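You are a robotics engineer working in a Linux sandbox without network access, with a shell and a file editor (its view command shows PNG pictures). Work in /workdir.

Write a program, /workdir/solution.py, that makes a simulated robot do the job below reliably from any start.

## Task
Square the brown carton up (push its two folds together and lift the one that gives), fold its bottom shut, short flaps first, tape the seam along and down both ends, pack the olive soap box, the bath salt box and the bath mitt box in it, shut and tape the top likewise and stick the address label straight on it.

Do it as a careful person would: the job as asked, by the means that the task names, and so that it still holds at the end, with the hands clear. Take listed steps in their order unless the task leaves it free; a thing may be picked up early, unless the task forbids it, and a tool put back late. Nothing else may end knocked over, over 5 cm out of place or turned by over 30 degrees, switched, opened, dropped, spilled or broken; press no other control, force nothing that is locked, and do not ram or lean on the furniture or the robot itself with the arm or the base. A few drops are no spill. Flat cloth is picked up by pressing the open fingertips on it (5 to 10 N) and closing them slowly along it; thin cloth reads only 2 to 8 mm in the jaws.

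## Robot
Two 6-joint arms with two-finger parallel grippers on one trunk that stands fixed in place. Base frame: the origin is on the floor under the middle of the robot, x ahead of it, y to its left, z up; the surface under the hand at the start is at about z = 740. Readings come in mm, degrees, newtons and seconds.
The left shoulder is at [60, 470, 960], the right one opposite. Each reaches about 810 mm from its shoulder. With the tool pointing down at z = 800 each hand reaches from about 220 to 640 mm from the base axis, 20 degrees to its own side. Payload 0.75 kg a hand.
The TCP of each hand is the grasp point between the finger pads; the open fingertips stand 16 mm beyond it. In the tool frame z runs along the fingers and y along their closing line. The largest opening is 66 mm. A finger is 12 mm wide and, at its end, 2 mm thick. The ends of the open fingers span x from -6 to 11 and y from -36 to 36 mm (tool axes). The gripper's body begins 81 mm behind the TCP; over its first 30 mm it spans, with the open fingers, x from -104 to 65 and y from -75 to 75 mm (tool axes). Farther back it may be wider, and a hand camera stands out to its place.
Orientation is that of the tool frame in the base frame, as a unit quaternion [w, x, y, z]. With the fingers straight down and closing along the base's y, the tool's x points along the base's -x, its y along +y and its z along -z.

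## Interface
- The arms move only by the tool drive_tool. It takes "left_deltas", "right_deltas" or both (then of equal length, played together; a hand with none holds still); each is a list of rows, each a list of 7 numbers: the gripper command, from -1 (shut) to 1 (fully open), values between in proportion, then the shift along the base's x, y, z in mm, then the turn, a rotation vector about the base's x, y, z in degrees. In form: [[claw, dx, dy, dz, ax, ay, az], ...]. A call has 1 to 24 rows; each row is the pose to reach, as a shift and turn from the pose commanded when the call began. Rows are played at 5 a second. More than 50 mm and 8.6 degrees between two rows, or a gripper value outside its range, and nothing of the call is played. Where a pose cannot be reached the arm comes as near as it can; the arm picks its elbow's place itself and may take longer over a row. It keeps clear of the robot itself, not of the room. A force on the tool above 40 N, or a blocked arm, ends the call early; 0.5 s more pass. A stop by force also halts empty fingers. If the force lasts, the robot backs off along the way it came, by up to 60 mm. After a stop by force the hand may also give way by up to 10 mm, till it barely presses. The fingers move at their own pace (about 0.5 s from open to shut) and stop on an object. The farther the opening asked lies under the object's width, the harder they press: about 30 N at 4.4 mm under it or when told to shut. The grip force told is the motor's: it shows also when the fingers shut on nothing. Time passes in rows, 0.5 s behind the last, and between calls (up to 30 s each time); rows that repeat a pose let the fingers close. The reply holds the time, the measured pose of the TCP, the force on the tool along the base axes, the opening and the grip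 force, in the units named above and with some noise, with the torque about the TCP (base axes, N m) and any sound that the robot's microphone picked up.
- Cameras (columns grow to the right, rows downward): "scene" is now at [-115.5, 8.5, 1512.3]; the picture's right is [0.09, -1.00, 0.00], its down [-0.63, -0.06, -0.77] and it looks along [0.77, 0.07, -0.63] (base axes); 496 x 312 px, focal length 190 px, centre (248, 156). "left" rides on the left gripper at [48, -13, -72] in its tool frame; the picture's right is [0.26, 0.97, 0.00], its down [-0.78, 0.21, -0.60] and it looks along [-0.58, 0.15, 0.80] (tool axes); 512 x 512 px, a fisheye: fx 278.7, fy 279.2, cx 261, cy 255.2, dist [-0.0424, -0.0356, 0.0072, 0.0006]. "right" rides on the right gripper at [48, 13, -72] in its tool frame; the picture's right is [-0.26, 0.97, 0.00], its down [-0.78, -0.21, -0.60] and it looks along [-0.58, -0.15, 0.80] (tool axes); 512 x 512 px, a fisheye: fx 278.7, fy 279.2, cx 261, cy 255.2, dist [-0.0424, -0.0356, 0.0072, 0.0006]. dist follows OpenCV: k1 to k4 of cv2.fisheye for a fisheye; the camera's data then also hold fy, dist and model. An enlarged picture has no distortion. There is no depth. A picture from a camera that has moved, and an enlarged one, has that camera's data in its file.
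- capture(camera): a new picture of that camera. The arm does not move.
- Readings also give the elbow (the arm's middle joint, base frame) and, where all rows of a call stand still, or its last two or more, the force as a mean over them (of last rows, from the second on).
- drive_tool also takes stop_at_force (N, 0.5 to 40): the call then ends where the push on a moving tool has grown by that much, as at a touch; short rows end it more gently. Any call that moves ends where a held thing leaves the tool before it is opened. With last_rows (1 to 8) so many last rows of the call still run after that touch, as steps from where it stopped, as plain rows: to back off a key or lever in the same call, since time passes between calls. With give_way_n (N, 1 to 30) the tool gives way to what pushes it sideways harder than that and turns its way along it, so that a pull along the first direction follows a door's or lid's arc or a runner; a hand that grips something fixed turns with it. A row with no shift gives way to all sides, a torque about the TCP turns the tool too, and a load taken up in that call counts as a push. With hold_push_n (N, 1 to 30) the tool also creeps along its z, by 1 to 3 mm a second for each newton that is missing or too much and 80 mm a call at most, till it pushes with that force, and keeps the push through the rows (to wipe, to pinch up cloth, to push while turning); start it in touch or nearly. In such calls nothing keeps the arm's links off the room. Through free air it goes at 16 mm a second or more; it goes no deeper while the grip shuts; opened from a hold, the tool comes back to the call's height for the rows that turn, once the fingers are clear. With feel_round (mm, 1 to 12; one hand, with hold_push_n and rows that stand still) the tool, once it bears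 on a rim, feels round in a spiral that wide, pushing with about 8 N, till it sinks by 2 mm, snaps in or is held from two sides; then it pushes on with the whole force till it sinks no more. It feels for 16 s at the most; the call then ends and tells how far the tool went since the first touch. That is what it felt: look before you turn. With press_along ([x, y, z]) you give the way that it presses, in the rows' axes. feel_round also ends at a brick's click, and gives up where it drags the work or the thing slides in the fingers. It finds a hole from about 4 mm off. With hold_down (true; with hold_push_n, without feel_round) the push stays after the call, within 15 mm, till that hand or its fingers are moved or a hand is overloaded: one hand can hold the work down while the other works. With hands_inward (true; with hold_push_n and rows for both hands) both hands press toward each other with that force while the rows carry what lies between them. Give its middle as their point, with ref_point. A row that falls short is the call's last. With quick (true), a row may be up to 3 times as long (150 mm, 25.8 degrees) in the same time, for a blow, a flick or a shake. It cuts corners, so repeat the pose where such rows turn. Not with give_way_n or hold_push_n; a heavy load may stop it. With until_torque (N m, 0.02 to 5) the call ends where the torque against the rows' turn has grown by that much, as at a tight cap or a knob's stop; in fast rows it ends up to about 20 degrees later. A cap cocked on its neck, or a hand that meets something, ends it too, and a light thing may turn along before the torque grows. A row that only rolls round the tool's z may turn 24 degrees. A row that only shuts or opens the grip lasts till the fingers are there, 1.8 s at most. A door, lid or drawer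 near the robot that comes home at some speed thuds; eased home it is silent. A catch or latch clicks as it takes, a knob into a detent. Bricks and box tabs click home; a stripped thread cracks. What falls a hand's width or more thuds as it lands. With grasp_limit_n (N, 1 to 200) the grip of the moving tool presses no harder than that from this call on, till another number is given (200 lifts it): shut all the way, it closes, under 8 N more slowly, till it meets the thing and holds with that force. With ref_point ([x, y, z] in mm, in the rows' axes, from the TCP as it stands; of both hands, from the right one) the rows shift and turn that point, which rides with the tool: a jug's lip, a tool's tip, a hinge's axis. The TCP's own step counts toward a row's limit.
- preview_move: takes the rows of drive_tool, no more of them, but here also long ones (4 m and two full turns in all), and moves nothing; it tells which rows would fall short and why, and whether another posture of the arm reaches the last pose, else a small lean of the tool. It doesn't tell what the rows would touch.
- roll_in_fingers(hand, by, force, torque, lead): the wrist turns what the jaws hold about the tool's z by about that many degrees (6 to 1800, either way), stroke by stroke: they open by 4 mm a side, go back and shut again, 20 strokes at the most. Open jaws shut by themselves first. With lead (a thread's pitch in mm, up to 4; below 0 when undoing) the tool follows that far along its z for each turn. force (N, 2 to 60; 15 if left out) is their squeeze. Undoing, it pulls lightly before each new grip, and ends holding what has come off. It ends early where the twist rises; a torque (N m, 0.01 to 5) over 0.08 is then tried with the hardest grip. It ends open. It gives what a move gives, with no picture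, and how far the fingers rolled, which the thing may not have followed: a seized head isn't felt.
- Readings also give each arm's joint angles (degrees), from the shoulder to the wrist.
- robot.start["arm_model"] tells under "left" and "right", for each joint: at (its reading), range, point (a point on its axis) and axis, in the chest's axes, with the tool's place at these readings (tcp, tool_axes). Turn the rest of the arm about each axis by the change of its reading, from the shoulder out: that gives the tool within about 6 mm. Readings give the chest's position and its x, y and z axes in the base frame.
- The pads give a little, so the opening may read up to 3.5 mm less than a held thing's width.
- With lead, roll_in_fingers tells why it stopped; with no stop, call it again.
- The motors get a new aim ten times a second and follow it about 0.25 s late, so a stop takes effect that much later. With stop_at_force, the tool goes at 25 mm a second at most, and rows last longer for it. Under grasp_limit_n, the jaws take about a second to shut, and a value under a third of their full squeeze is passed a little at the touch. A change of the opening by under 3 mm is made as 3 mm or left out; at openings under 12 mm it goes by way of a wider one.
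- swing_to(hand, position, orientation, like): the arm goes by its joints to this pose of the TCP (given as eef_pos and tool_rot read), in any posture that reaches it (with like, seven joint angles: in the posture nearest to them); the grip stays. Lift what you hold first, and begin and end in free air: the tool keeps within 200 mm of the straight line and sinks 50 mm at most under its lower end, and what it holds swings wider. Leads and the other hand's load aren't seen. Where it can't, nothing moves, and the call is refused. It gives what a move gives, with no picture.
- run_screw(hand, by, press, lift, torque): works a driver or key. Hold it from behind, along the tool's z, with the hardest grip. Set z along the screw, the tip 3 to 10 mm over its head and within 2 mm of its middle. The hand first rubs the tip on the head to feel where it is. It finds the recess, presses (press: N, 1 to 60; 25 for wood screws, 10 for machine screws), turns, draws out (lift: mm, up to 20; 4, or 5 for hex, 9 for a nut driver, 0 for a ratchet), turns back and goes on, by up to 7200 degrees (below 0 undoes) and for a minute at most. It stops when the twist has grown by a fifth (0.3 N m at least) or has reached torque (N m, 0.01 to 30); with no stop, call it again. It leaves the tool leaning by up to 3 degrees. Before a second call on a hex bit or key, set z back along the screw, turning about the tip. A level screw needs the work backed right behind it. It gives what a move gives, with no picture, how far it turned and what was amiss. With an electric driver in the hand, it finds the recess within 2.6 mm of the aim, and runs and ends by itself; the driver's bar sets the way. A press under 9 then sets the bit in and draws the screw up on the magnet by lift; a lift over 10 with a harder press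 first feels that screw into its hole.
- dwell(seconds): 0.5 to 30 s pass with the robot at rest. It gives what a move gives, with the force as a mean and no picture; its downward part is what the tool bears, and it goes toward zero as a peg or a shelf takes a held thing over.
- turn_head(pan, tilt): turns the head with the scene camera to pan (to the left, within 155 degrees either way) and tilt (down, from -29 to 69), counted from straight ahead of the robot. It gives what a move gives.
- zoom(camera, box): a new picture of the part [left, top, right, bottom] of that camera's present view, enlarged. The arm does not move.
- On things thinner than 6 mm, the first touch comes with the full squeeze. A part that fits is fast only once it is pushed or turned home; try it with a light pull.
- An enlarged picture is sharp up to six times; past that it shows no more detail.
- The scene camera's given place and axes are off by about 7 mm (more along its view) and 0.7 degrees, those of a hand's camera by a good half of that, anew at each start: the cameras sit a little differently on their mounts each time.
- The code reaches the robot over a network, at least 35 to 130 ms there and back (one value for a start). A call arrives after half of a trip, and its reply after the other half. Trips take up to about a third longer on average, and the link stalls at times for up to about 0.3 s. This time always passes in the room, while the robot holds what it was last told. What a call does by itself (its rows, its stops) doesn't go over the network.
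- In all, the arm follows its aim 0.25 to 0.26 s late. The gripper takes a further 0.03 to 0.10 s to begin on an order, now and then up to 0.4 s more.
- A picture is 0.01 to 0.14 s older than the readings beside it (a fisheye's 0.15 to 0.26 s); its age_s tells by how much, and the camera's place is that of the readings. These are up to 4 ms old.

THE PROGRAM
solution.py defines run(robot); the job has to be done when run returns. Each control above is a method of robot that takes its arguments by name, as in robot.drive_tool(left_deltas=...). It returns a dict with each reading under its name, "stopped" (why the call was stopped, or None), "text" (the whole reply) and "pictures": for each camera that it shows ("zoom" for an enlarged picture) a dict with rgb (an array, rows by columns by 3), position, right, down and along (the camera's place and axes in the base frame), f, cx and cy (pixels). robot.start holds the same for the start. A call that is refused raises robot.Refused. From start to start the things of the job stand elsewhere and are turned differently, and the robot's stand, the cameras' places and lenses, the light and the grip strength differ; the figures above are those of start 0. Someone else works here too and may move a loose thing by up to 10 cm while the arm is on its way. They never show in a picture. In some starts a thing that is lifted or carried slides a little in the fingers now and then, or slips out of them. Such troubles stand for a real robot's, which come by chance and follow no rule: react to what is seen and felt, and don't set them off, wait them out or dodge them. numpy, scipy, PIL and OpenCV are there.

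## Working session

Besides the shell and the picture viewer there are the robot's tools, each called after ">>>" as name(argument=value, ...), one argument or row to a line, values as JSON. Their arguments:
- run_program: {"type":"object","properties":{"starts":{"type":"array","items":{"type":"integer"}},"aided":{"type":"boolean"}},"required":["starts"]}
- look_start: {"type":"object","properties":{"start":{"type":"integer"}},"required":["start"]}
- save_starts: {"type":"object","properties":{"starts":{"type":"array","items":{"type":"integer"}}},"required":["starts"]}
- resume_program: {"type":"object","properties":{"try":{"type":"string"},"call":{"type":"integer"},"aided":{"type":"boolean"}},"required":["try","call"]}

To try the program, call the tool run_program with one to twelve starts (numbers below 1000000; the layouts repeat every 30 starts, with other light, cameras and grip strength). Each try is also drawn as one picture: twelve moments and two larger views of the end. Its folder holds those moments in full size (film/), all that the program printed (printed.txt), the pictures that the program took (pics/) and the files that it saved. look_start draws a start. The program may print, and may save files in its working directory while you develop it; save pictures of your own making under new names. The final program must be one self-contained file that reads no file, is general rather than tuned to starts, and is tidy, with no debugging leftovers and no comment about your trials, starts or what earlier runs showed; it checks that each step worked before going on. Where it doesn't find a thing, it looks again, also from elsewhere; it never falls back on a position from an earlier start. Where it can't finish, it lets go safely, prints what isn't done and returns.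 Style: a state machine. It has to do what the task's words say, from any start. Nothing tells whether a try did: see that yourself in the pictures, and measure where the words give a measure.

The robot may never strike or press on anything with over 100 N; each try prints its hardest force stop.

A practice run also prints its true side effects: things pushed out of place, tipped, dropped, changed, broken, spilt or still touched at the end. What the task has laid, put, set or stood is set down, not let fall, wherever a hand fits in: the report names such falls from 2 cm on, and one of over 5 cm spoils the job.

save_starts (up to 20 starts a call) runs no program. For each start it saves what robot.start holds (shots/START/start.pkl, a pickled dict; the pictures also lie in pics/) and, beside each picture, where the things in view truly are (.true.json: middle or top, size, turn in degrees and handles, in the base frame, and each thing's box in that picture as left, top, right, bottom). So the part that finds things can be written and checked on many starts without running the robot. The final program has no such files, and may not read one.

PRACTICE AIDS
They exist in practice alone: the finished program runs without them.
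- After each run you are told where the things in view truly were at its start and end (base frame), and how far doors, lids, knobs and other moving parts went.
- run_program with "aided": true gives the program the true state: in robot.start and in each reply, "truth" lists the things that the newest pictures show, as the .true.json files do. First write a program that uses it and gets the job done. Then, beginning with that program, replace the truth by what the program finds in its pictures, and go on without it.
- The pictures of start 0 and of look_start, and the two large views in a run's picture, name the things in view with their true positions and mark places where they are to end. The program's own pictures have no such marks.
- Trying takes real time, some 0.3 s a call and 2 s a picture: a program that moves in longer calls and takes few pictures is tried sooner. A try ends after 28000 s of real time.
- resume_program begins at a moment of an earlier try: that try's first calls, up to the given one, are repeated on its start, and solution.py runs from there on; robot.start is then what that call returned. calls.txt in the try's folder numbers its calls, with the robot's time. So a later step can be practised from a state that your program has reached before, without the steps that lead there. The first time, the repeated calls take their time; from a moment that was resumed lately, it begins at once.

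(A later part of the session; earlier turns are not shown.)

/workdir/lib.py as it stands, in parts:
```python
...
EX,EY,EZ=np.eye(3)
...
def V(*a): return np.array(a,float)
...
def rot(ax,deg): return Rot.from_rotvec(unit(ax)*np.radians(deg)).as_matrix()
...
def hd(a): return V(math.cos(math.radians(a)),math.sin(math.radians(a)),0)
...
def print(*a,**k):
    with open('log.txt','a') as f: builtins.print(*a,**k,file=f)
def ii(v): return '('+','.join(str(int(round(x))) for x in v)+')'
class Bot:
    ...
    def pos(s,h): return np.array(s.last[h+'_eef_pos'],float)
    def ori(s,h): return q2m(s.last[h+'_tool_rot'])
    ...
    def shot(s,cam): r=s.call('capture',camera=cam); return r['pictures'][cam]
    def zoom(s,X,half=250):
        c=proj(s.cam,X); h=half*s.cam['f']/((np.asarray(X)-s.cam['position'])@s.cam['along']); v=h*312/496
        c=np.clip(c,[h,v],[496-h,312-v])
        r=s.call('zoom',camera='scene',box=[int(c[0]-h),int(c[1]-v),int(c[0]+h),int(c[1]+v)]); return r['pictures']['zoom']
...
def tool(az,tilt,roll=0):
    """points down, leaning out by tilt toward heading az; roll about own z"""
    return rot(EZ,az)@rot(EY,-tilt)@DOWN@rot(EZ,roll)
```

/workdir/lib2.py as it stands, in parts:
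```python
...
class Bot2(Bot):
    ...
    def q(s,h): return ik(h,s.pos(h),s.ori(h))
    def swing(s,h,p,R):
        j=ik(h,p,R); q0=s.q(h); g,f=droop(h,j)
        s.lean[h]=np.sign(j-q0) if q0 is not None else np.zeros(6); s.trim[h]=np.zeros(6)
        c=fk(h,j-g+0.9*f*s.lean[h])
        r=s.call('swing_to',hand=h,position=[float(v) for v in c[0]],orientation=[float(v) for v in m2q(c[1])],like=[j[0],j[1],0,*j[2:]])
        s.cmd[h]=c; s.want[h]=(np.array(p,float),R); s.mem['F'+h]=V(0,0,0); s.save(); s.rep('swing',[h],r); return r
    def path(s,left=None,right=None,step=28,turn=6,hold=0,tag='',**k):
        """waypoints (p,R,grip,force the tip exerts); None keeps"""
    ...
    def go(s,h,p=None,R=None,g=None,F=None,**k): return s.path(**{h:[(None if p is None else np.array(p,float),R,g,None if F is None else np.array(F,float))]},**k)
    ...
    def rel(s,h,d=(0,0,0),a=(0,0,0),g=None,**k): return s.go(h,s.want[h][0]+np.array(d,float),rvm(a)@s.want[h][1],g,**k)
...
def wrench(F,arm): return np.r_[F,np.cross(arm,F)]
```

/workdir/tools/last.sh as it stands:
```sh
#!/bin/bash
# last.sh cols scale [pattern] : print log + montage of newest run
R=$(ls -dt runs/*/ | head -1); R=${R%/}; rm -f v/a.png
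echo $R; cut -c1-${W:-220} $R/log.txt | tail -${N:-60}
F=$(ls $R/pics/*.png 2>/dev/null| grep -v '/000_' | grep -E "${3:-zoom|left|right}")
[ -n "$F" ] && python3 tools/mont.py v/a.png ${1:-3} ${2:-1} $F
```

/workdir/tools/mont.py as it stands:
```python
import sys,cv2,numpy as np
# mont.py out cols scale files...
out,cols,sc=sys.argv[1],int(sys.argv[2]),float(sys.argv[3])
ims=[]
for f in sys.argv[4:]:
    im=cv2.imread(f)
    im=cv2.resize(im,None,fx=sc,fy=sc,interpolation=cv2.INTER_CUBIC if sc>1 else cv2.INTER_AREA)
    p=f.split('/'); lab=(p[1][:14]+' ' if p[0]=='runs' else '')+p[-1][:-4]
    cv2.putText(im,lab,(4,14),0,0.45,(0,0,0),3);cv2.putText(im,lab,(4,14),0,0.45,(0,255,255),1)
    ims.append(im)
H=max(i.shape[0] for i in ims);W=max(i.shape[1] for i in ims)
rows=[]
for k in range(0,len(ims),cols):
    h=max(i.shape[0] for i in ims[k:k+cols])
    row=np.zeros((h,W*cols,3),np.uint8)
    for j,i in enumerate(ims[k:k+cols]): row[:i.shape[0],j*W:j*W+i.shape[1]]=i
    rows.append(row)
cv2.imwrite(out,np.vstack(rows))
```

View /workdir/v/a.png

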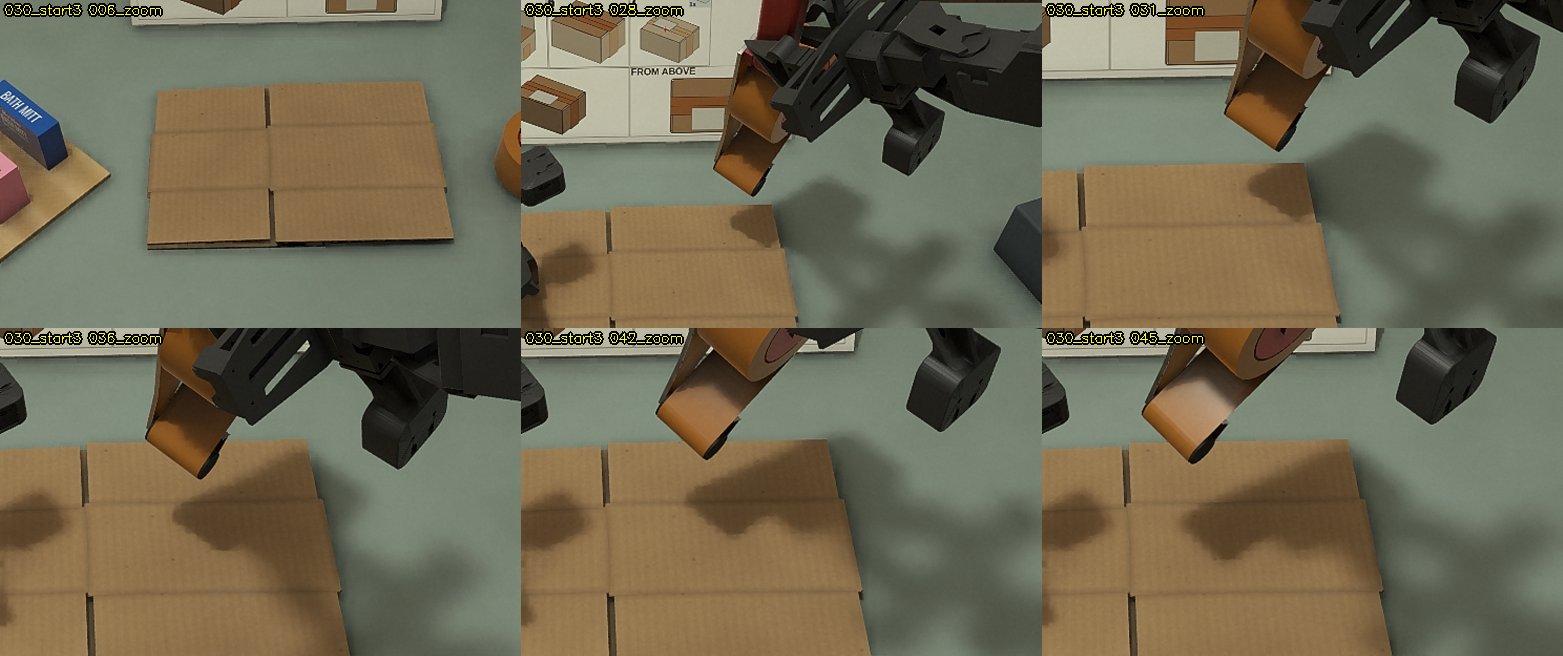

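```bash
cd /workdir
cat > solution.py <<'EOF'
import sys; sys.path.insert(0,'/workdir')
from lib2 import *
def run(robot):
    b=Bot2(robot,('030',16)); b.cut=200
    C=V(481,24,740); yaw=-89; u=hd(yaw); v=hd(yaw+90)
    G0=rot(EZ,-8); g0=V(432,-338,769); tau=25
    Rg=G0.T@b.ori('right'); pg=G0.T@(b.pos('right')-g0)-V(137,-51,0); com=V(20,-5,0)-V(137,-51,0)
    def gun(X,t,lean,F=V(0,0,0)):
        Z=np.cross(t,-EZ); A=-math.sin(math.radians(lean))*t-math.cos(math.radians(lean))*EZ
        G=np.column_stack([A,np.cross(Z,A),Z]); return at(X,G,F)
    def at(X,G,F=V(0,0,0),w=5): return (X+G@pg,G@Rg,None,wrench(w*EZ,G@(com-pg))+wrench(F,-G@pg))
    def tell():
        t=b.truth['red tape gun']; print('  gun',ii(t['centre']),t['yaw'],t['tilt'],[k for k in b.truth if 'tape' in k and 'gun' not in k],ii(b.q('right')))
    X0=g0+G0@V(137,-51,0)
    b.path(right=[at(X0+EZ*5,G0),at(X0+EZ*100,G0)],step=15); b.shot('scene'); tell()
    Rs=rot(EY,11)
    Rg=Rs.T@Rg; pg=V(-191,33,0)+Rs.T@(pg-V(-191,33,0))
    b.quiet=True
    Rl=tool(-60,30,0); Pl=C-50*u+EZ*(9+14)
    b.swing('left',Pl+EZ*80,Rl); b.go('left',Pl+EZ*5,g=-1); b.go('left',Pl,F=(0,0,-15),step=4)
    b.quiet=False
    t=hd(180); S=C+160*u+60*v+EZ*(12+12)
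    b.path(right=[at(V(560,-250,900),rot(EZ,40)),gun(S+EZ*60,t,20)]); b.zoom(S+EZ*90,260); tell()
    b.path(right=[gun(S+EZ*6,t,20),gun(S,t,20,-8*EZ)],step=8); b.zoom(S+EZ*40,160); tell()
    for d in (20,50,100):
        b.path(right=[gun(S+t*d,t,20,-8*EZ)],step=6); tell()
    b.zoom(S+t*50+EZ*40,200)
    for l in (0,-20,-35,-45,-55):
        b.path(right=[gun(S+t*100+EZ*(0 if l>-40 else (-l-40)*1.2),t,l,-4*EZ)],turn=4); tell()
    b.zoom(S+t*50+EZ*40,200)
    b.path(right=[gun(S+t*130+EZ*40,t,-55)],step=8); b.zoom(S+t*50+EZ*40,200)
EOF
python3 tools/dry.py; grep gun /tmp/dry/log.txt
```

```text
   ! margin right -99 None <- 
dry done 19
  gun (430,-344,769) -8.0 0 [] (31,-1,137,-35,28,68)
  gun (430,-344,769) -8.0 0 [] (24,20,87,60,49,71)
  gun (430,-344,769) -8.0 0 [] (24,25,93,69,45,59)
  gun (430,-344,769) -8.0 0 [] (25,22,98,71,43,57)
  gun (430,-344,769) -8.0 0 [] (27,17,105,74,41,54)
  gun (430,-344,769) -8.0 0 [] (31,10,115,80,37,50)
  gun (430,-344,769) -8.0 0 [] (24,25,90,62,57,81)
  gun (430,-344,769) -8.0 0 [] (19,47,56,58,78,105)Traceback (most recent call last):
  File "/workdir/tools/dry.py", line 23, in <module>
    try: runpy.run_path('/workdir/solution.py')['run'](M())
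         ~~~~~~~~~~~~~~~~~~~~~~~~~~~~~~~~~~~~~~~~~~~~~^^^^^
  File "/workdir/solution.py", line 29, in run
    b.path(right=[gun(S+t*100+EZ*(0 if l>-40 else (-l-40)*1.2),t,l,-4*EZ)],turn=4); tell()
    ~~~~~~^^^^^^^^^^^^^^^^^^^^^^^^^^^^^^^^^^^^^^^^^^^^^^^^^^^^^^^^^^^^^^^^^^^^^^^^
  File "/workdir/lib2.py", line 66, in path
    if q is None: raise RuntimeError(f'unreachable {h} {p}')
                  ^^^^^^^^^^^^^^^^^^^^^^^^^^^^^^^^^^^^^^^^^^
RuntimeError: unreachable right [ 583.4 -126.3  905.8]
```

```bash
cd /workdir; sed -i 's/t=hd(180); S=C+160\*u+60\*v/t=hd(170); S=C+200*u+5*v/' solution.py; python3 tools/dry.py; grep gun /tmp/dry/log.txt | tail -5
```

```text
dry done 25
  gun (430,-344,769) -8.0 0 [] (25,12,111,70,45,77)
  gun (430,-344,769) -8.0 0 [] (17,29,90,64,64,95)
  gun (430,-344,769) -8.0 0 [] (14,44,71,64,77,109)
  gun (430,-344,769) -8.0 0 [] (12,55,57,65,85,119)
  gun (430,-344,769) -8.0 0 [] (11,67,40,68,93,131)
```

>>> resume_program(
  try="030_start3",
  call=16,
  aided=true,
)

```text
start 3: the program ran to its end; ended at 50 s after 22 calls; force stops 0; side effects: parcel left is still touched; parcel gun is still touched; picture: runs/031_start3/film.png
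truly, at the start (base frame, mm): olive soap box middle [395.0, 375.0, 776.0], turned -132.0 degrees; brown carton inside top [439.0, 23.0, 813.0], turned -89.0 degrees; bath salt box middle [426.0, 293.0, 781.0], turned -132.0 degrees; bath mitt box middle [507.0, 267.0, 779.0], turned -132.0 degrees; address label middle [475.0, -552.0, 815.0], turned -69.0 degrees; brown carton back bottom flap middle [400.0, -118.0, 751.0], turned to 0.0 degrees (shut 90.0, open 0.0); brown carton back wall middle [484.0, -116.0, 751.0], turned to 178.0 degrees (shut 90.0, open 0.0); brown carton front bottom flap middle [397.0, 22.0, 742.0], turned to 0.0 degrees (shut 90.0, open 0.0); brown carton left bottom flap middle [400.0, 52.0, 748.0], turned to 0.0 degrees (shut 90.0, open 0.0); brown carton left wall middle [480.0, 54.0, 748.0], turned to 2.0 degrees (shut 90.0, open 0.0); brown carton back top flap middle [568.0, -114.0, 751.0], turned to 0.0 degrees (shut 90.0, open 0.0); red tape gun middle [432.0, -338.0, 769.0], turned -8.0 degrees; gift board middle [439.0, 308.0, 744.0], turned -132.0 degrees; brown carton front top flap middle [565.0, 26.0, 742.0], turned to 0.0 degrees (shut 90.0, open 0.0); brown carton left top flap middle [560.0, 56.0, 748.0], turned to 0.0 degrees (shut 90.0, open 0.0)
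truly, at the end (base frame, mm): brown carton middle [481.0, 24.0, 742.0], turned -89.0 degrees; olive soap box middle [395.0, 375.0, 776.0], turned -132.0 degrees; brown carton inside top [439.0, 23.0, 813.0], turned -89.0 degrees; bath salt box middle [426.0, 293.0, 781.0], turned -132.0 degrees; bath mitt box middle [507.0, 267.0, 779.0], turned -132.0 degrees; address label middle [475.0, -552.0, 815.0], turned -69.0 degrees; brown carton left wall middle [480.0, 54.0, 748.0], turned to 2.0 degrees (shut 90.0, open 0.0); brown carton left bottom flap middle [400.0, 52.0, 748.0], turned to 0.0 degrees (shut 90.0, open 0.0); red tape gun middle [506.0, -175.0, 855.0], turned 170.0 degrees; brown carton left top flap middle [560.0, 56.0, 748.0], turned to 0.0 degrees (shut 90.0, open 0.0); brown carton front bottom flap middle [397.0, 22.0, 742.0], turned to 0.0 degrees (shut 90.0, open 0.0); brown carton front top flap middle [564.0, 26.0, 742.0], turned to 0.0 degrees (shut 90.0, open 0.0); brown carton right top flap middle [565.0, -144.0, 744.0], turned to -0.0 degrees (shut 90.0, open 0.0); brown carton back top flap middle [568.0, -114.0, 751.0], turned to 0.0 degrees (shut 90.0, open 0.0); brown carton back wall middle [484.0, -116.0, 751.0], turned to 178.0 degrees (shut 90.0, open 0.0); brown carton back bottom flap middle [400.0, -118.0, 750.0], turned to 0.5 degrees (shut 90.0, open 0.0)
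truly, parts that move: brown carton back bottom flap turns from 90 (shut) to 0 (open) degrees: 0 at the start, 0 to 0.6 on the way, 0.5 at the end; brown carton back wall turns from 90 (shut) to 0 (open) degrees: 178 at the start, 178 to 178 on the way, 178 at the end; brown carton front bottom flap turns from 90 (shut) to 0 (open) degrees: 0 at the start, 0 to 0 on the way, 0 at the end; brown carton left bottom flap turns from 90 (shut) to 0 (open) degrees: 0 at the start, 0 to 0 on the way, 0 at the end; brown carton left wall turns from 90 (shut) to 0 (open) degrees: 2 at the start, 2 to 2 on the way, 2 at the end; brown carton back top flap turns from 90 (shut) to 0 (open) degrees: 0 at the start, 0 to 0 on the way, 0 at the end; brown carton front top flap turns from 90 (shut) to 0 (open) degrees: 0 at the start, 0 to 0 on the way, 0 at the end; brown carton left top flap turns from 90 (shut) to 0 (open) degrees: 0 at the start, 0 to 0 on the way, 0 at the end
```

```bash
cd /workdir; tools/last.sh 3 1.05 '0[2-9]._zoom'
```

```text
runs/031_start3
[17]  R p(368,-346,861) e(0.5,0.9,-0.1) F(2,1,-11) f(-2,-1,7) w22 
  gun (428,-343,855) -9.0 12 [] (31,0,137,-35,28,67)
[22]  R p(428,-230,978) e(-1.2,2.0,5.3) F(-8,-2,-3) f(5,3,-1) w22 
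[23]  R p(453,-157,1027) e(-2.1,2.9,5.3) F(-7,-4,-4) f(3,2,2) w22 
  gun (489,-170,981) -4.0 91 [] (26,5,108,66,37,68)
[25]  R p(452,-158,960) e(-2.8,2.0,-1.0) F(1,0,5) f(2,1,-3) w22 
  gun (488,-172,915) -8.0 90 [] (26,11,114,80,34,52)
[27]  R p(435,-157,960) e(-0.4,-0.8,-1.5) F(8,4,-1) f(1,1,-3) w22 
  gun (471,-171,914) -9.0 90 [] (27,9,117,83,32,49)
[28]  R p(406,-152,960) e(-0.1,-1.0,-1.8) F(8,3,-1) f(0,0,-2) w22 
  gun (443,-166,915) -9.0 90 [] (31,5,122,86,29,46)
[29]  R p(357,-144,959) e(0.2,-0.8,-2.1) F(6,4,-1) f(-1,-1,-1) w22 
  gun (394,-157,914) -9.0 90 [] (37,-1,130,94,24,42)
[31]  R p(425,-154,961) e(-0.6,0.3,-1.0) F(-6,-4,-3) f(0,0,2) w22 
  gun (443,-166,907) 172.0 90 [] (25,12,111,70,45,75)
[32]  R p(490,-167,938) e(0.2,-0.6,-0.6) F(-10,-2,-3) f(0,0,1) w22 
  gun (489,-175,883) 170.0 91 [] (17,29,89,64,65,92)
[33]  R p(530,-174,908) e(-0.7,-0.6,0.9) F(-12,-2,-2) f(2,1,0) w22 
  gun (516,-180,855) 170.0 92 [] (14,44,71,64,77,105)
[34]  R p(553,-177,889) e(-0.3,0.2,2.1) F(-14,-3,0) f(1,1,0) w22 
  gun (529,-181,840) 170.0 93 [] (12,55,56,66,86,115)
[35]  R p(575,-181,882) e(3.9,-0.8,13.2) F(-12,-2,6) f(0,1,-4) w22 
  gun (542,-185,838) 170.0 94 [] (11,67,38,70,94,128)
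[37]  R p(542,-172,896) e(0.8,3.8,5.4) F(19,4,-10) f(-2,-1,4) w22 
```

View /workdir/v/a.png

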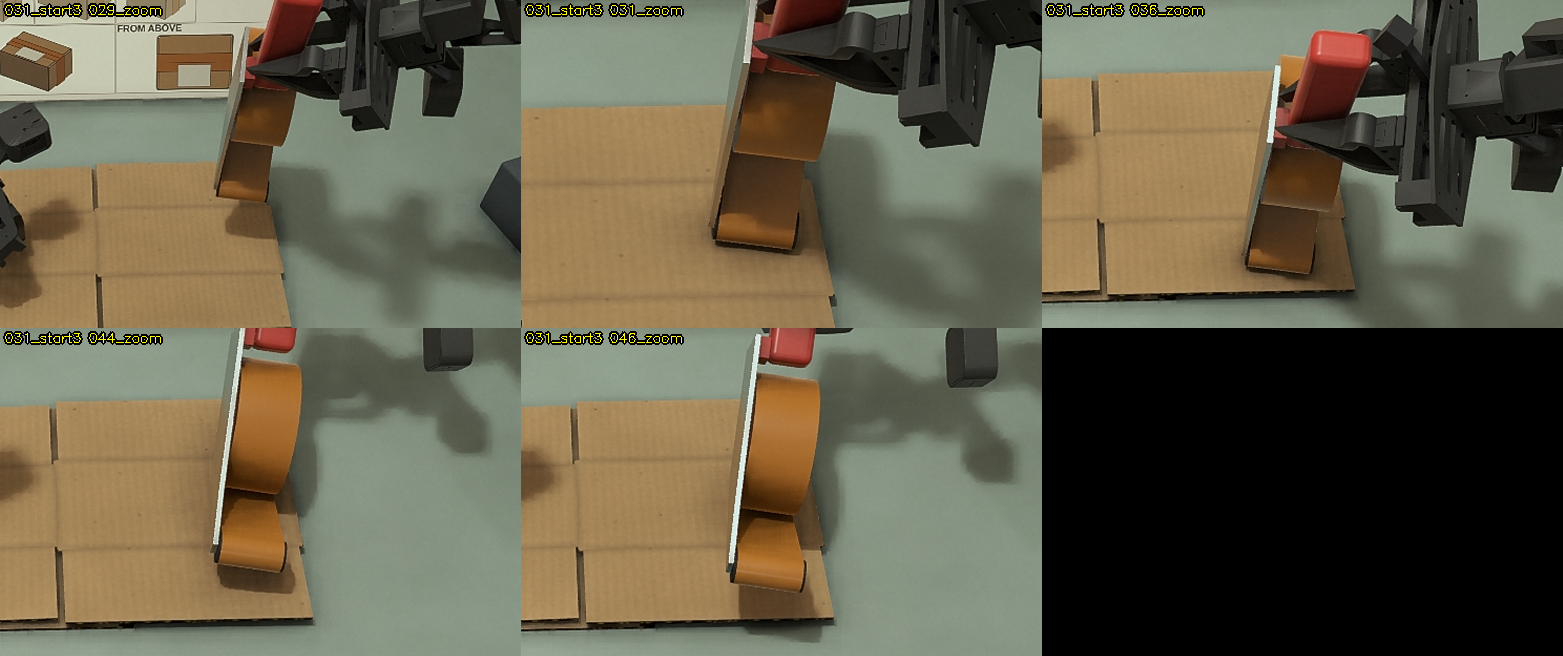

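```bash
cd /workdir; ls runs/031_start3 runs/031_start3/film; cat runs/031_start3/printed.txt | head
```

```text
runs/031_start3:
calls.txt
film
film.png
loads.pkl
log.txt
pics
printed.txt
solution.py
state.pkl

runs/031_start3/film:
00_0s.png
01_5s.png
02_10s.png
03_10s.png
04_15s.png
05_20s.png
06_31s.png
07_37s.png
08_42s.png
09_42s.png
10_48s.png
11_50s.png
```

View /workdir/runs/031_start3/film.png

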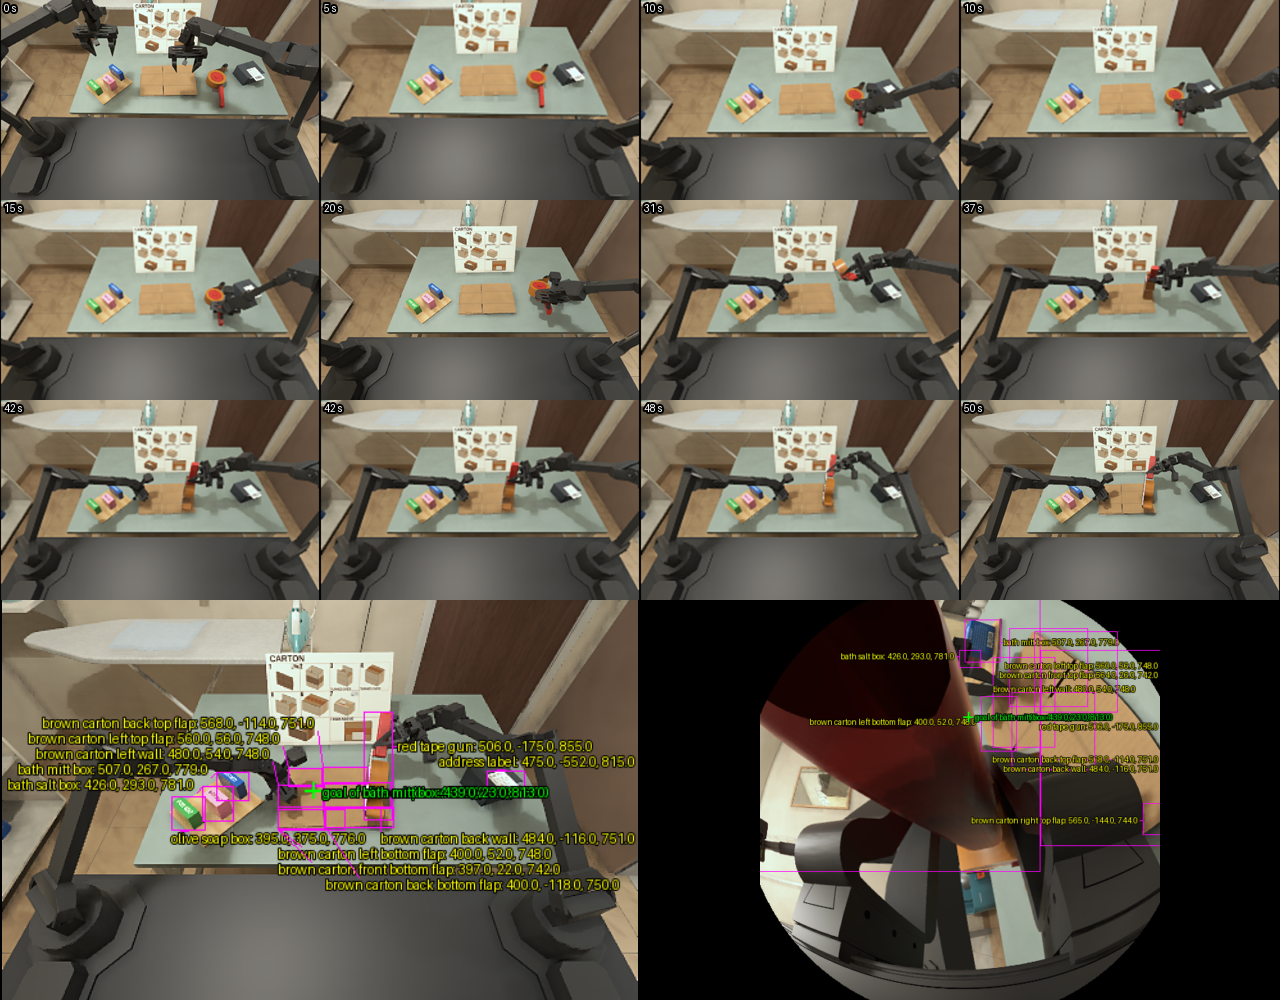

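```bash
cd /workdir; cat > solution.py <<'EOF'
import sys; sys.path.insert(0,'/workdir')
from lib2 import *
def run(robot):
    b=Bot2(robot,('031',38)); b.cut=200
    C=V(481,24,740)
    b.shot('left')
    b.rel('right',(-20,-70,30),step=10); b.zoom(V(450,-180,760),160); b.shot('left')
EOF
python3 tools/dry.py
```

```text
dry done 2
```

>>> resume_program(
  try="031_start3",
  call=38,
  aided=true,
)

```text
start 3: the program ran to its end; ended at 52 s after 4 calls; force stops 0; side effects: parcel left is still touched; parcel gun is still touched; picture: runs/032_start3/film.png
truly, at the start (base frame, mm): olive soap box middle [395.0, 375.0, 776.0], turned -132.0 degrees; brown carton inside top [439.0, 23.0, 813.0], turned -89.0 degrees; bath salt box middle [426.0, 293.0, 781.0], turned -132.0 degrees; bath mitt box middle [507.0, 267.0, 779.0], turned -132.0 degrees; address label middle [475.0, -552.0, 815.0], turned -69.0 degrees; brown carton back bottom flap middle [400.0, -118.0, 751.0], turned to 0.0 degrees (shut 90.0, open 0.0); brown carton back wall middle [484.0, -116.0, 751.0], turned to 178.0 degrees (shut 90.0, open 0.0); brown carton front bottom flap middle [397.0, 22.0, 742.0], turned to 0.0 degrees (shut 90.0, open 0.0); brown carton left bottom flap middle [400.0, 52.0, 748.0], turned to 0.0 degrees (shut 90.0, open 0.0); brown carton left wall middle [480.0, 54.0, 748.0], turned to 2.0 degrees (shut 90.0, open 0.0); brown carton back top flap middle [568.0, -114.0, 751.0], turned to 0.0 degrees (shut 90.0, open 0.0); red tape gun middle [432.0, -338.0, 769.0], turned -8.0 degrees; gift board middle [439.0, 308.0, 744.0], turned -132.0 degrees; brown carton front top flap middle [565.0, 26.0, 742.0], turned to 0.0 degrees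 (shut 90.0, open 0.0); brown carton left top flap middle [560.0, 56.0, 748.0], turned to 0.0 degrees (shut 90.0, open 0.0)
truly, at the end (base frame, mm): brown carton middle [481.0, 24.0, 742.0], turned -89.0 degrees; olive soap box middle [395.0, 375.0, 776.0], turned -132.0 degrees; brown carton inside top [439.0, 23.0, 813.0], turned -89.0 degrees; bath salt box middle [426.0, 293.0, 781.0], turned -132.0 degrees; bath mitt box middle [507.0, 267.0, 779.0], turned -132.0 degrees; address label middle [475.0, -552.0, 815.0], turned -69.0 degrees; brown carton left wall middle [480.0, 54.0, 748.0], turned to 2.0 degrees (shut 90.0, open 0.0); brown carton left bottom flap middle [400.0, 52.0, 748.0], turned to 0.0 degrees (shut 90.0, open 0.0); red tape gun middle [489.0, -245.0, 885.0], turned 169.0 degrees; brown carton left top flap middle [560.0, 56.0, 748.0], turned to 0.0 degrees (shut 90.0, open 0.0); brown carton front bottom flap middle [397.0, 22.0, 742.0], turned to 0.0 degrees (shut 90.0, open 0.0); brown carton front top flap middle [564.0, 26.0, 742.0], turned to 0.0 degrees (shut 90.0, open 0.0); brown carton back wall middle [484.0, -116.0, 751.0], turned to 178.0 degrees (shut 90.0, open 0.0); brown carton back bottom flap middle [400.0, -118.0, 750.0], turned to 0.5 degrees (shut 90.0, open 0.0); brown carton back top flap middle [568.0, -114.0, 751.0], turned to 0.0 degrees (shut 90.0, open 0.0); brown carton right top flap middle [565.0, -144.0, 744.0], turned to -0.0 degrees (shut 90.0, open 0.0)
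truly, parts that move: brown carton back bottom flap turns from 90 (shut) to 0 (open) degrees: 0 at the start, 0 to 0.6 on the way, 0.5 at the end; brown carton back wall turns from 90 (shut) to 0 (open) degrees: 178 at the start, 178 to 178 on the way, 178 at the end; brown carton front bottom flap turns from 90 (shut) to 0 (open) degrees: 0 at the start, 0 to 0 on the way, 0 at the end; brown carton left bottom flap turns from 90 (shut) to 0 (open) degrees: 0 at the start, 0 to 0 on the way, 0 at the end; brown carton left wall turns from 90 (shut) to 0 (open) degrees: 2 at the start, 2 to 2 on the way, 2 at the end; brown carton back top flap turns from 90 (shut) to 0 (open) degrees: 0 at the start, 0 to 0 on the way, 0 at the end; brown carton front top flap turns from 90 (shut) to 0 (open) degrees: 0 at the start, 0 to 0 on the way, 0 at the end; brown carton left top flap turns from 90 (shut) to 0 (open) degrees: 0 at the start, 0 to 0 on the way, 0 at the end
```

```bash
cd /workdir; tools/last.sh 3 1.0 '0(4[7-9]|5.)_(zoom|left)'
```

```text
runs/032_start3
[40]  R p(524,-243,926) e(2.5,2.6,5.3) F(16,2,-9) f(-2,-1,4) w22 
```

View /workdir/v/a.png

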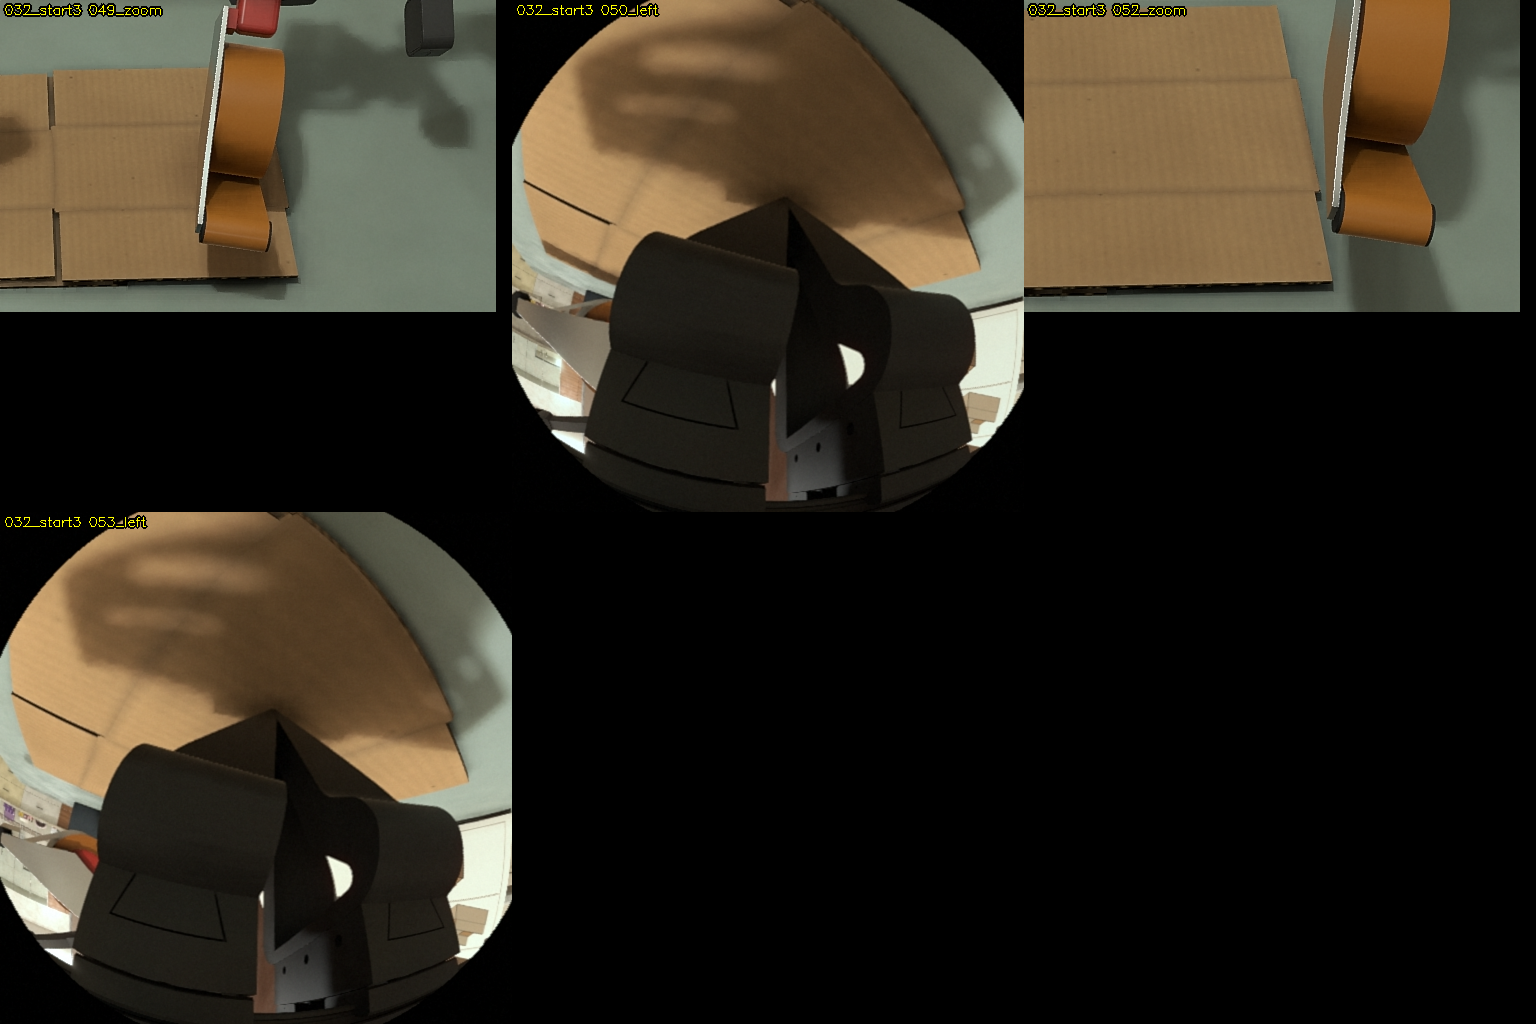

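```bash
cd /workdir; grep -n "" runs/031_start3/calls.txt | sed -n 22,27p | cut -c1-100; cat > solution.py <<'EOF'
import sys; sys.path.insert(0,'/workdir')
from lib2 import *
def run(robot):
    b=Bot2(robot,('031',24)); b.cut=400
    t=hd(170)
    def tell():
        t=b.truth['red tape gun']; print('  gun',ii(t['centre']),t['yaw'],t['tilt'],[k for k in b.truth if 'tape' in k and 'gun' not in k],ii(b.q('right')))
    b.rel('right',(0,0,-62)); tell()
    k=dict(hold_push_n=8,press_along=[0,0,-1])
    b.rel('right',(0,0,0),hold=8,**k); tell()
    for d in (20,30,50):
        b.rel('right',t*d,step=6,**k); tell(); b.shot('left')
    b.rel('right',t*30+EZ*30,step=6); tell(); b.shot('left'); b.zoom(V(450,-180,760),160)
    b.rel('right',(0,-40,10),step=6); tell(); b.zoom(V(450,-180,760),160)
EOF
python3 tools/dry.py
```

```text
22:22 30.6 s drive_tool
23:23 33.0 s drive_tool
24:24 33.0 s zoom
25:25 35.4 s drive_tool
26:26 35.5 s zoom
27:27 36.8 s drive_tool
dry done 15
```

>>> resume_program(
  try="031_start3",
  call=24,
  aided=true,
)

```text
start 3: the program ran to its end; ended at 46 s after 13 calls; force stops 0; side effects: parcel left is still touched; parcel gun is still touched; picture: runs/033_start3/film.png
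truly, at the start (base frame, mm): olive soap box middle [395.0, 375.0, 776.0], turned -132.0 degrees; brown carton inside top [439.0, 23.0, 813.0], turned -89.0 degrees; bath salt box middle [426.0, 293.0, 781.0], turned -132.0 degrees; bath mitt box middle [507.0, 267.0, 779.0], turned -132.0 degrees; address label middle [475.0, -552.0, 815.0], turned -69.0 degrees; brown carton back bottom flap middle [400.0, -118.0, 751.0], turned to 0.0 degrees (shut 90.0, open 0.0); brown carton back wall middle [484.0, -116.0, 751.0], turned to 178.0 degrees (shut 90.0, open 0.0); brown carton front bottom flap middle [397.0, 22.0, 742.0], turned to 0.0 degrees (shut 90.0, open 0.0); brown carton left bottom flap middle [400.0, 52.0, 748.0], turned to 0.0 degrees (shut 90.0, open 0.0); brown carton left wall middle [480.0, 54.0, 748.0], turned to 2.0 degrees (shut 90.0, open 0.0); brown carton back top flap middle [568.0, -114.0, 751.0], turned to 0.0 degrees (shut 90.0, open 0.0); red tape gun middle [432.0, -338.0, 769.0], turned -8.0 degrees; gift board middle [439.0, 308.0, 744.0], turned -132.0 degrees; brown carton front top flap middle [565.0, 26.0, 742.0], turned to 0.0 degrees (shut 90.0, open 0.0); brown carton left top flap middle [560.0, 56.0, 748.0], turned to 0.0 degrees (shut 90.0, open 0.0)
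truly, at the end (base frame, mm): brown carton middle [481.0, 24.0, 742.0], turned -89.0 degrees; olive soap box middle [395.0, 375.0, 776.0], turned -132.0 degrees; brown carton inside top [439.0, 23.0, 813.0], turned -89.0 degrees; bath salt box middle [426.0, 293.0, 781.0], turned -132.0 degrees; bath mitt box middle [507.0, 267.0, 779.0], turned -132.0 degrees; brown carton left wall middle [480.0, 54.0, 748.0], turned to 2.0 degrees (shut 90.0, open 0.0); red tape gun middle [363.0, -190.0, 916.0], turned -8.0 degrees; brown carton left bottom flap middle [400.0, 52.0, 748.0], turned to 0.0 degrees (shut 90.0, open 0.0); brown carton left top flap middle [560.0, 56.0, 748.0], turned to 0.0 degrees (shut 90.0, open 0.0); brown carton front bottom flap middle [397.0, 22.0, 742.0], turned to 0.0 degrees (shut 90.0, open 0.0); brown carton front top flap middle [564.0, 26.0, 742.0], turned to 0.0 degrees (shut 90.0, open 0.0); brown carton back wall middle [484.0, -116.0, 751.0], turned to 178.0 degrees (shut 90.0, open 0.0); brown carton back bottom flap middle [400.0, -118.0, 750.0], turned to 0.5 degrees (shut 90.0, open 0.0); brown carton back top flap middle [568.0, -114.0, 751.0], turned to 0.0 degrees (shut 90.0, open 0.0); brown carton right bottom flap middle [405.0, -148.0, 744.0], turned to -0.1 degrees (shut 90.0, open 0.0); gift board middle [439.0, 308.0, 744.0], turned -132.0 degrees
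truly, parts that move: brown carton back bottom flap turns from 90 (shut) to 0 (open) degrees: 0 at the start, 0 to 0.5 on the way, 0.5 at the end; brown carton back wall turns from 90 (shut) to 0 (open) degrees: 178 at the start, 178 to 178 on the way, 178 at the end; brown carton front bottom flap turns from 90 (shut) to 0 (open) degrees: 0 at the start, 0 to 0 on the way, 0 at the end; brown carton left bottom flap turns from 90 (shut) to 0 (open) degrees: 0 at the start, 0 to 0 on the way, 0 at the end; brown carton left wall turns from 90 (shut) to 0 (open) degrees: 2 at the start, 2 to 2 on the way, 2 at the end; brown carton back top flap turns from 90 (shut) to 0 (open) degrees: 0 at the start, 0 to 0 on the way, 0 at the end; brown carton front top flap turns from 90 (shut) to 0 (open) degrees: 0 at the start, 0 to 0 on the way, 0 at the end; brown carton left top flap turns from 90 (shut) to 0 (open) degrees: 0 at the start, 0 to 0 on the way, 0 at the end
```

```bash
cd /workdir; W=500 tools/last.sh 3 1.0 '0(3[5-9]|4.)_(zoom)'
```

```text
runs/033_start3
[25]  R p(454,-157,965) e(-0.6,2.9,5.9) F(0,0,0) f(2,1,1) w22 
  gun (491,-170,920) -5.0 91 [] (26,11,113,81,33,50)
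[26]  R p(456,-154,959) e(1.2,5.7,-0.2) F(0,-1,6) f(-11,-11,10) w22 
  gun (494,-168,915) -5.0 91 [] (26,12,114,86,33,45)
[27]  R p(440,-154,956) e(4.9,2.7,-3.4) F(7,3,3) f(-18,-15,15) w22 
  gun (481,-167,914) -6.0 91 [] (27,10,118,91,32,37)
[29]  R p(412,-149,950) e(6.5,2.6,-9.3) F(6,2,4) f(-27,-26,25) w22 
  gun (457,-163,913) -8.0 90 [] (31,8,123,99,30,30)
[31]  R p(362,-139,940) e(5.3,4.0,-19.8) F(6,3,5) f(-40,-46,43) w24 
  gun (411,-154,909) -11.0 88 [] (37,4,132,115,27,17)
[33]  R p(328,-136,954) e(0.7,1.6,-35.2) F(6,4,-5) f(-44,-58,59) w22 
  gun (367,-150,914) -8.0 90 [] (42,-3,135,109,21,30)
[36]  R p(327,-176,960) e(-0.4,1.9,-39.6) F(7,6,-7) f(-53,-64,70) w22 
  gun (363,-190,916) -8.0 90 [] (35,-8,139,96,26,39)
```

View /workdir/v/a.png

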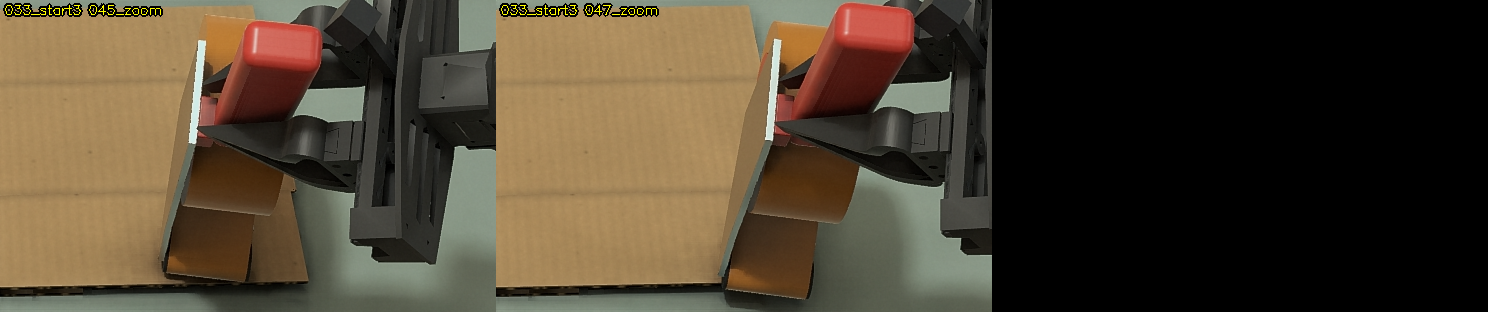

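```bash
cd /workdir; cat > solution.py <<'EOF'
import sys; sys.path.insert(0,'/workdir')
from lib2 import *
def run(robot):
    b=Bot2(robot,('033',37)); b.cut=400
    b.rel('right',(-10,-70,10),step=6); b.zoom(V(450,-180,760),160)
    b.go('left',F=(0,0,0)); b.go('left',V(440,0,850),tool(-90,60,0),1); b.shot('left')
EOF
python3 tools/dry.py
```

```text
dry done 4
```

>>> resume_program(
  try="033_start3",
  call=37,
  aided=true,
)

```text
start 3: the program ran to its end; ended at 53 s after 5 calls; force stops 0; side effects: parcel gun is still touched; picture: runs/034_start3/film.png
truly, at the start (base frame, mm): olive soap box middle [395.0, 375.0, 776.0], turned -132.0 degrees; brown carton inside top [439.0, 23.0, 813.0], turned -89.0 degrees; bath salt box middle [426.0, 293.0, 781.0], turned -132.0 degrees; bath mitt box middle [507.0, 267.0, 779.0], turned -132.0 degrees; address label middle [475.0, -552.0, 815.0], turned -69.0 degrees; brown carton back bottom flap middle [400.0, -118.0, 751.0], turned to 0.0 degrees (shut 90.0, open 0.0); brown carton back wall middle [484.0, -116.0, 751.0], turned to 178.0 degrees (shut 90.0, open 0.0); brown carton front bottom flap middle [397.0, 22.0, 742.0], turned to 0.0 degrees (shut 90.0, open 0.0); brown carton left bottom flap middle [400.0, 52.0, 748.0], turned to 0.0 degrees (shut 90.0, open 0.0); brown carton left wall middle [480.0, 54.0, 748.0], turned to 2.0 degrees (shut 90.0, open 0.0); brown carton back top flap middle [568.0, -114.0, 751.0], turned to 0.0 degrees (shut 90.0, open 0.0); red tape gun middle [432.0, -338.0, 769.0], turned -8.0 degrees; gift board middle [439.0, 308.0, 744.0], turned -132.0 degrees; brown carton front top flap middle [565.0, 26.0, 742.0], turned to 0.0 degrees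 (shut 90.0, open 0.0); brown carton left top flap middle [560.0, 56.0, 748.0], turned to 0.0 degrees (shut 90.0, open 0.0)
truly, at the end (base frame, mm): olive soap box middle [395.0, 375.0, 776.0], turned -132.0 degrees; brown carton inside top [439.0, 23.0, 814.0], turned -89.0 degrees; bath salt box middle [426.0, 293.0, 781.0], turned -132.0 degrees; bath mitt box middle [507.0, 267.0, 779.0], turned -132.0 degrees; address label middle [475.0, -552.0, 815.0], turned -69.0 degrees; red tape gun middle [353.0, -259.0, 928.0], turned -6.0 degrees; brown carton front bottom flap middle [397.0, 22.0, 742.0], turned to 0.0 degrees (shut 90.0, open 0.0); brown carton left wall middle [480.0, 54.0, 748.0], turned to 2.0 degrees (shut 90.0, open 0.0); brown carton left bottom flap middle [400.0, 52.0, 748.0], turned to 0.0 degrees (shut 90.0, open 0.0); brown carton back wall middle [484.0, -116.0, 751.0], turned to 178.0 degrees (shut 90.0, open 0.0); brown carton back bottom flap middle [400.0, -118.0, 750.0], turned to 0.5 degrees (shut 90.0, open 0.0); brown carton front top flap middle [564.0, 26.0, 742.0], turned to 0.0 degrees (shut 90.0, open 0.0); brown carton left top flap middle [560.0, 56.0, 748.0], turned to 0.0 degrees (shut 90.0, open 0.0); brown carton right bottom flap middle [405.0, -148.0, 744.0], turned to -0.1 degrees (shut 90.0, open 0.0); brown carton back top flap middle [568.0, -114.0, 751.0], turned to 0.0 degrees (shut 90.0, open 0.0); gift board middle [439.0, 308.0, 744.0], turned -132.0 degrees
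truly, parts that move: brown carton back bottom flap turns from 90 (shut) to 0 (open) degrees: 0 at the start, 0 to 0.5 on the way, 0.5 at the end; brown carton back wall turns from 90 (shut) to 0 (open) degrees: 178 at the start, 178 to 178 on the way, 178 at the end; brown carton front bottom flap turns from 90 (shut) to 0 (open) degrees: 0 at the start, 0 to 0 on the way, 0 at the end; brown carton left bottom flap turns from 90 (shut) to 0 (open) degrees: 0 at the start, 0 to 0 on the way, 0 at the end; brown carton left wall turns from 90 (shut) to 0 (open) degrees: 2 at the start, 2 to 2 on the way, 2 at the end; brown carton back top flap turns from 90 (shut) to 0 (open) degrees: 0 at the start, 0 to 0 on the way, 0 at the end; brown carton front top flap turns from 90 (shut) to 0 (open) degrees: 0 at the start, 0 to 0 on the way, 0 at the end; brown carton left top flap turns from 90 (shut) to 0 (open) degrees: 0 at the start, 0 to 0 on the way, 0 at the end
```

```bash
cd /workdir; R=runs/034_start3/pics; ls $R | tail -6; python3 tools/mont.py v/a.png 2 1.2 $(ls $R/*zoom.png | tail -1) $(ls $R/*left.png | tail -1)
```

```text
049_zoom.json
049_zoom.png
051_zoom.json
051_zoom.png
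055_left.json
055_left.png
```

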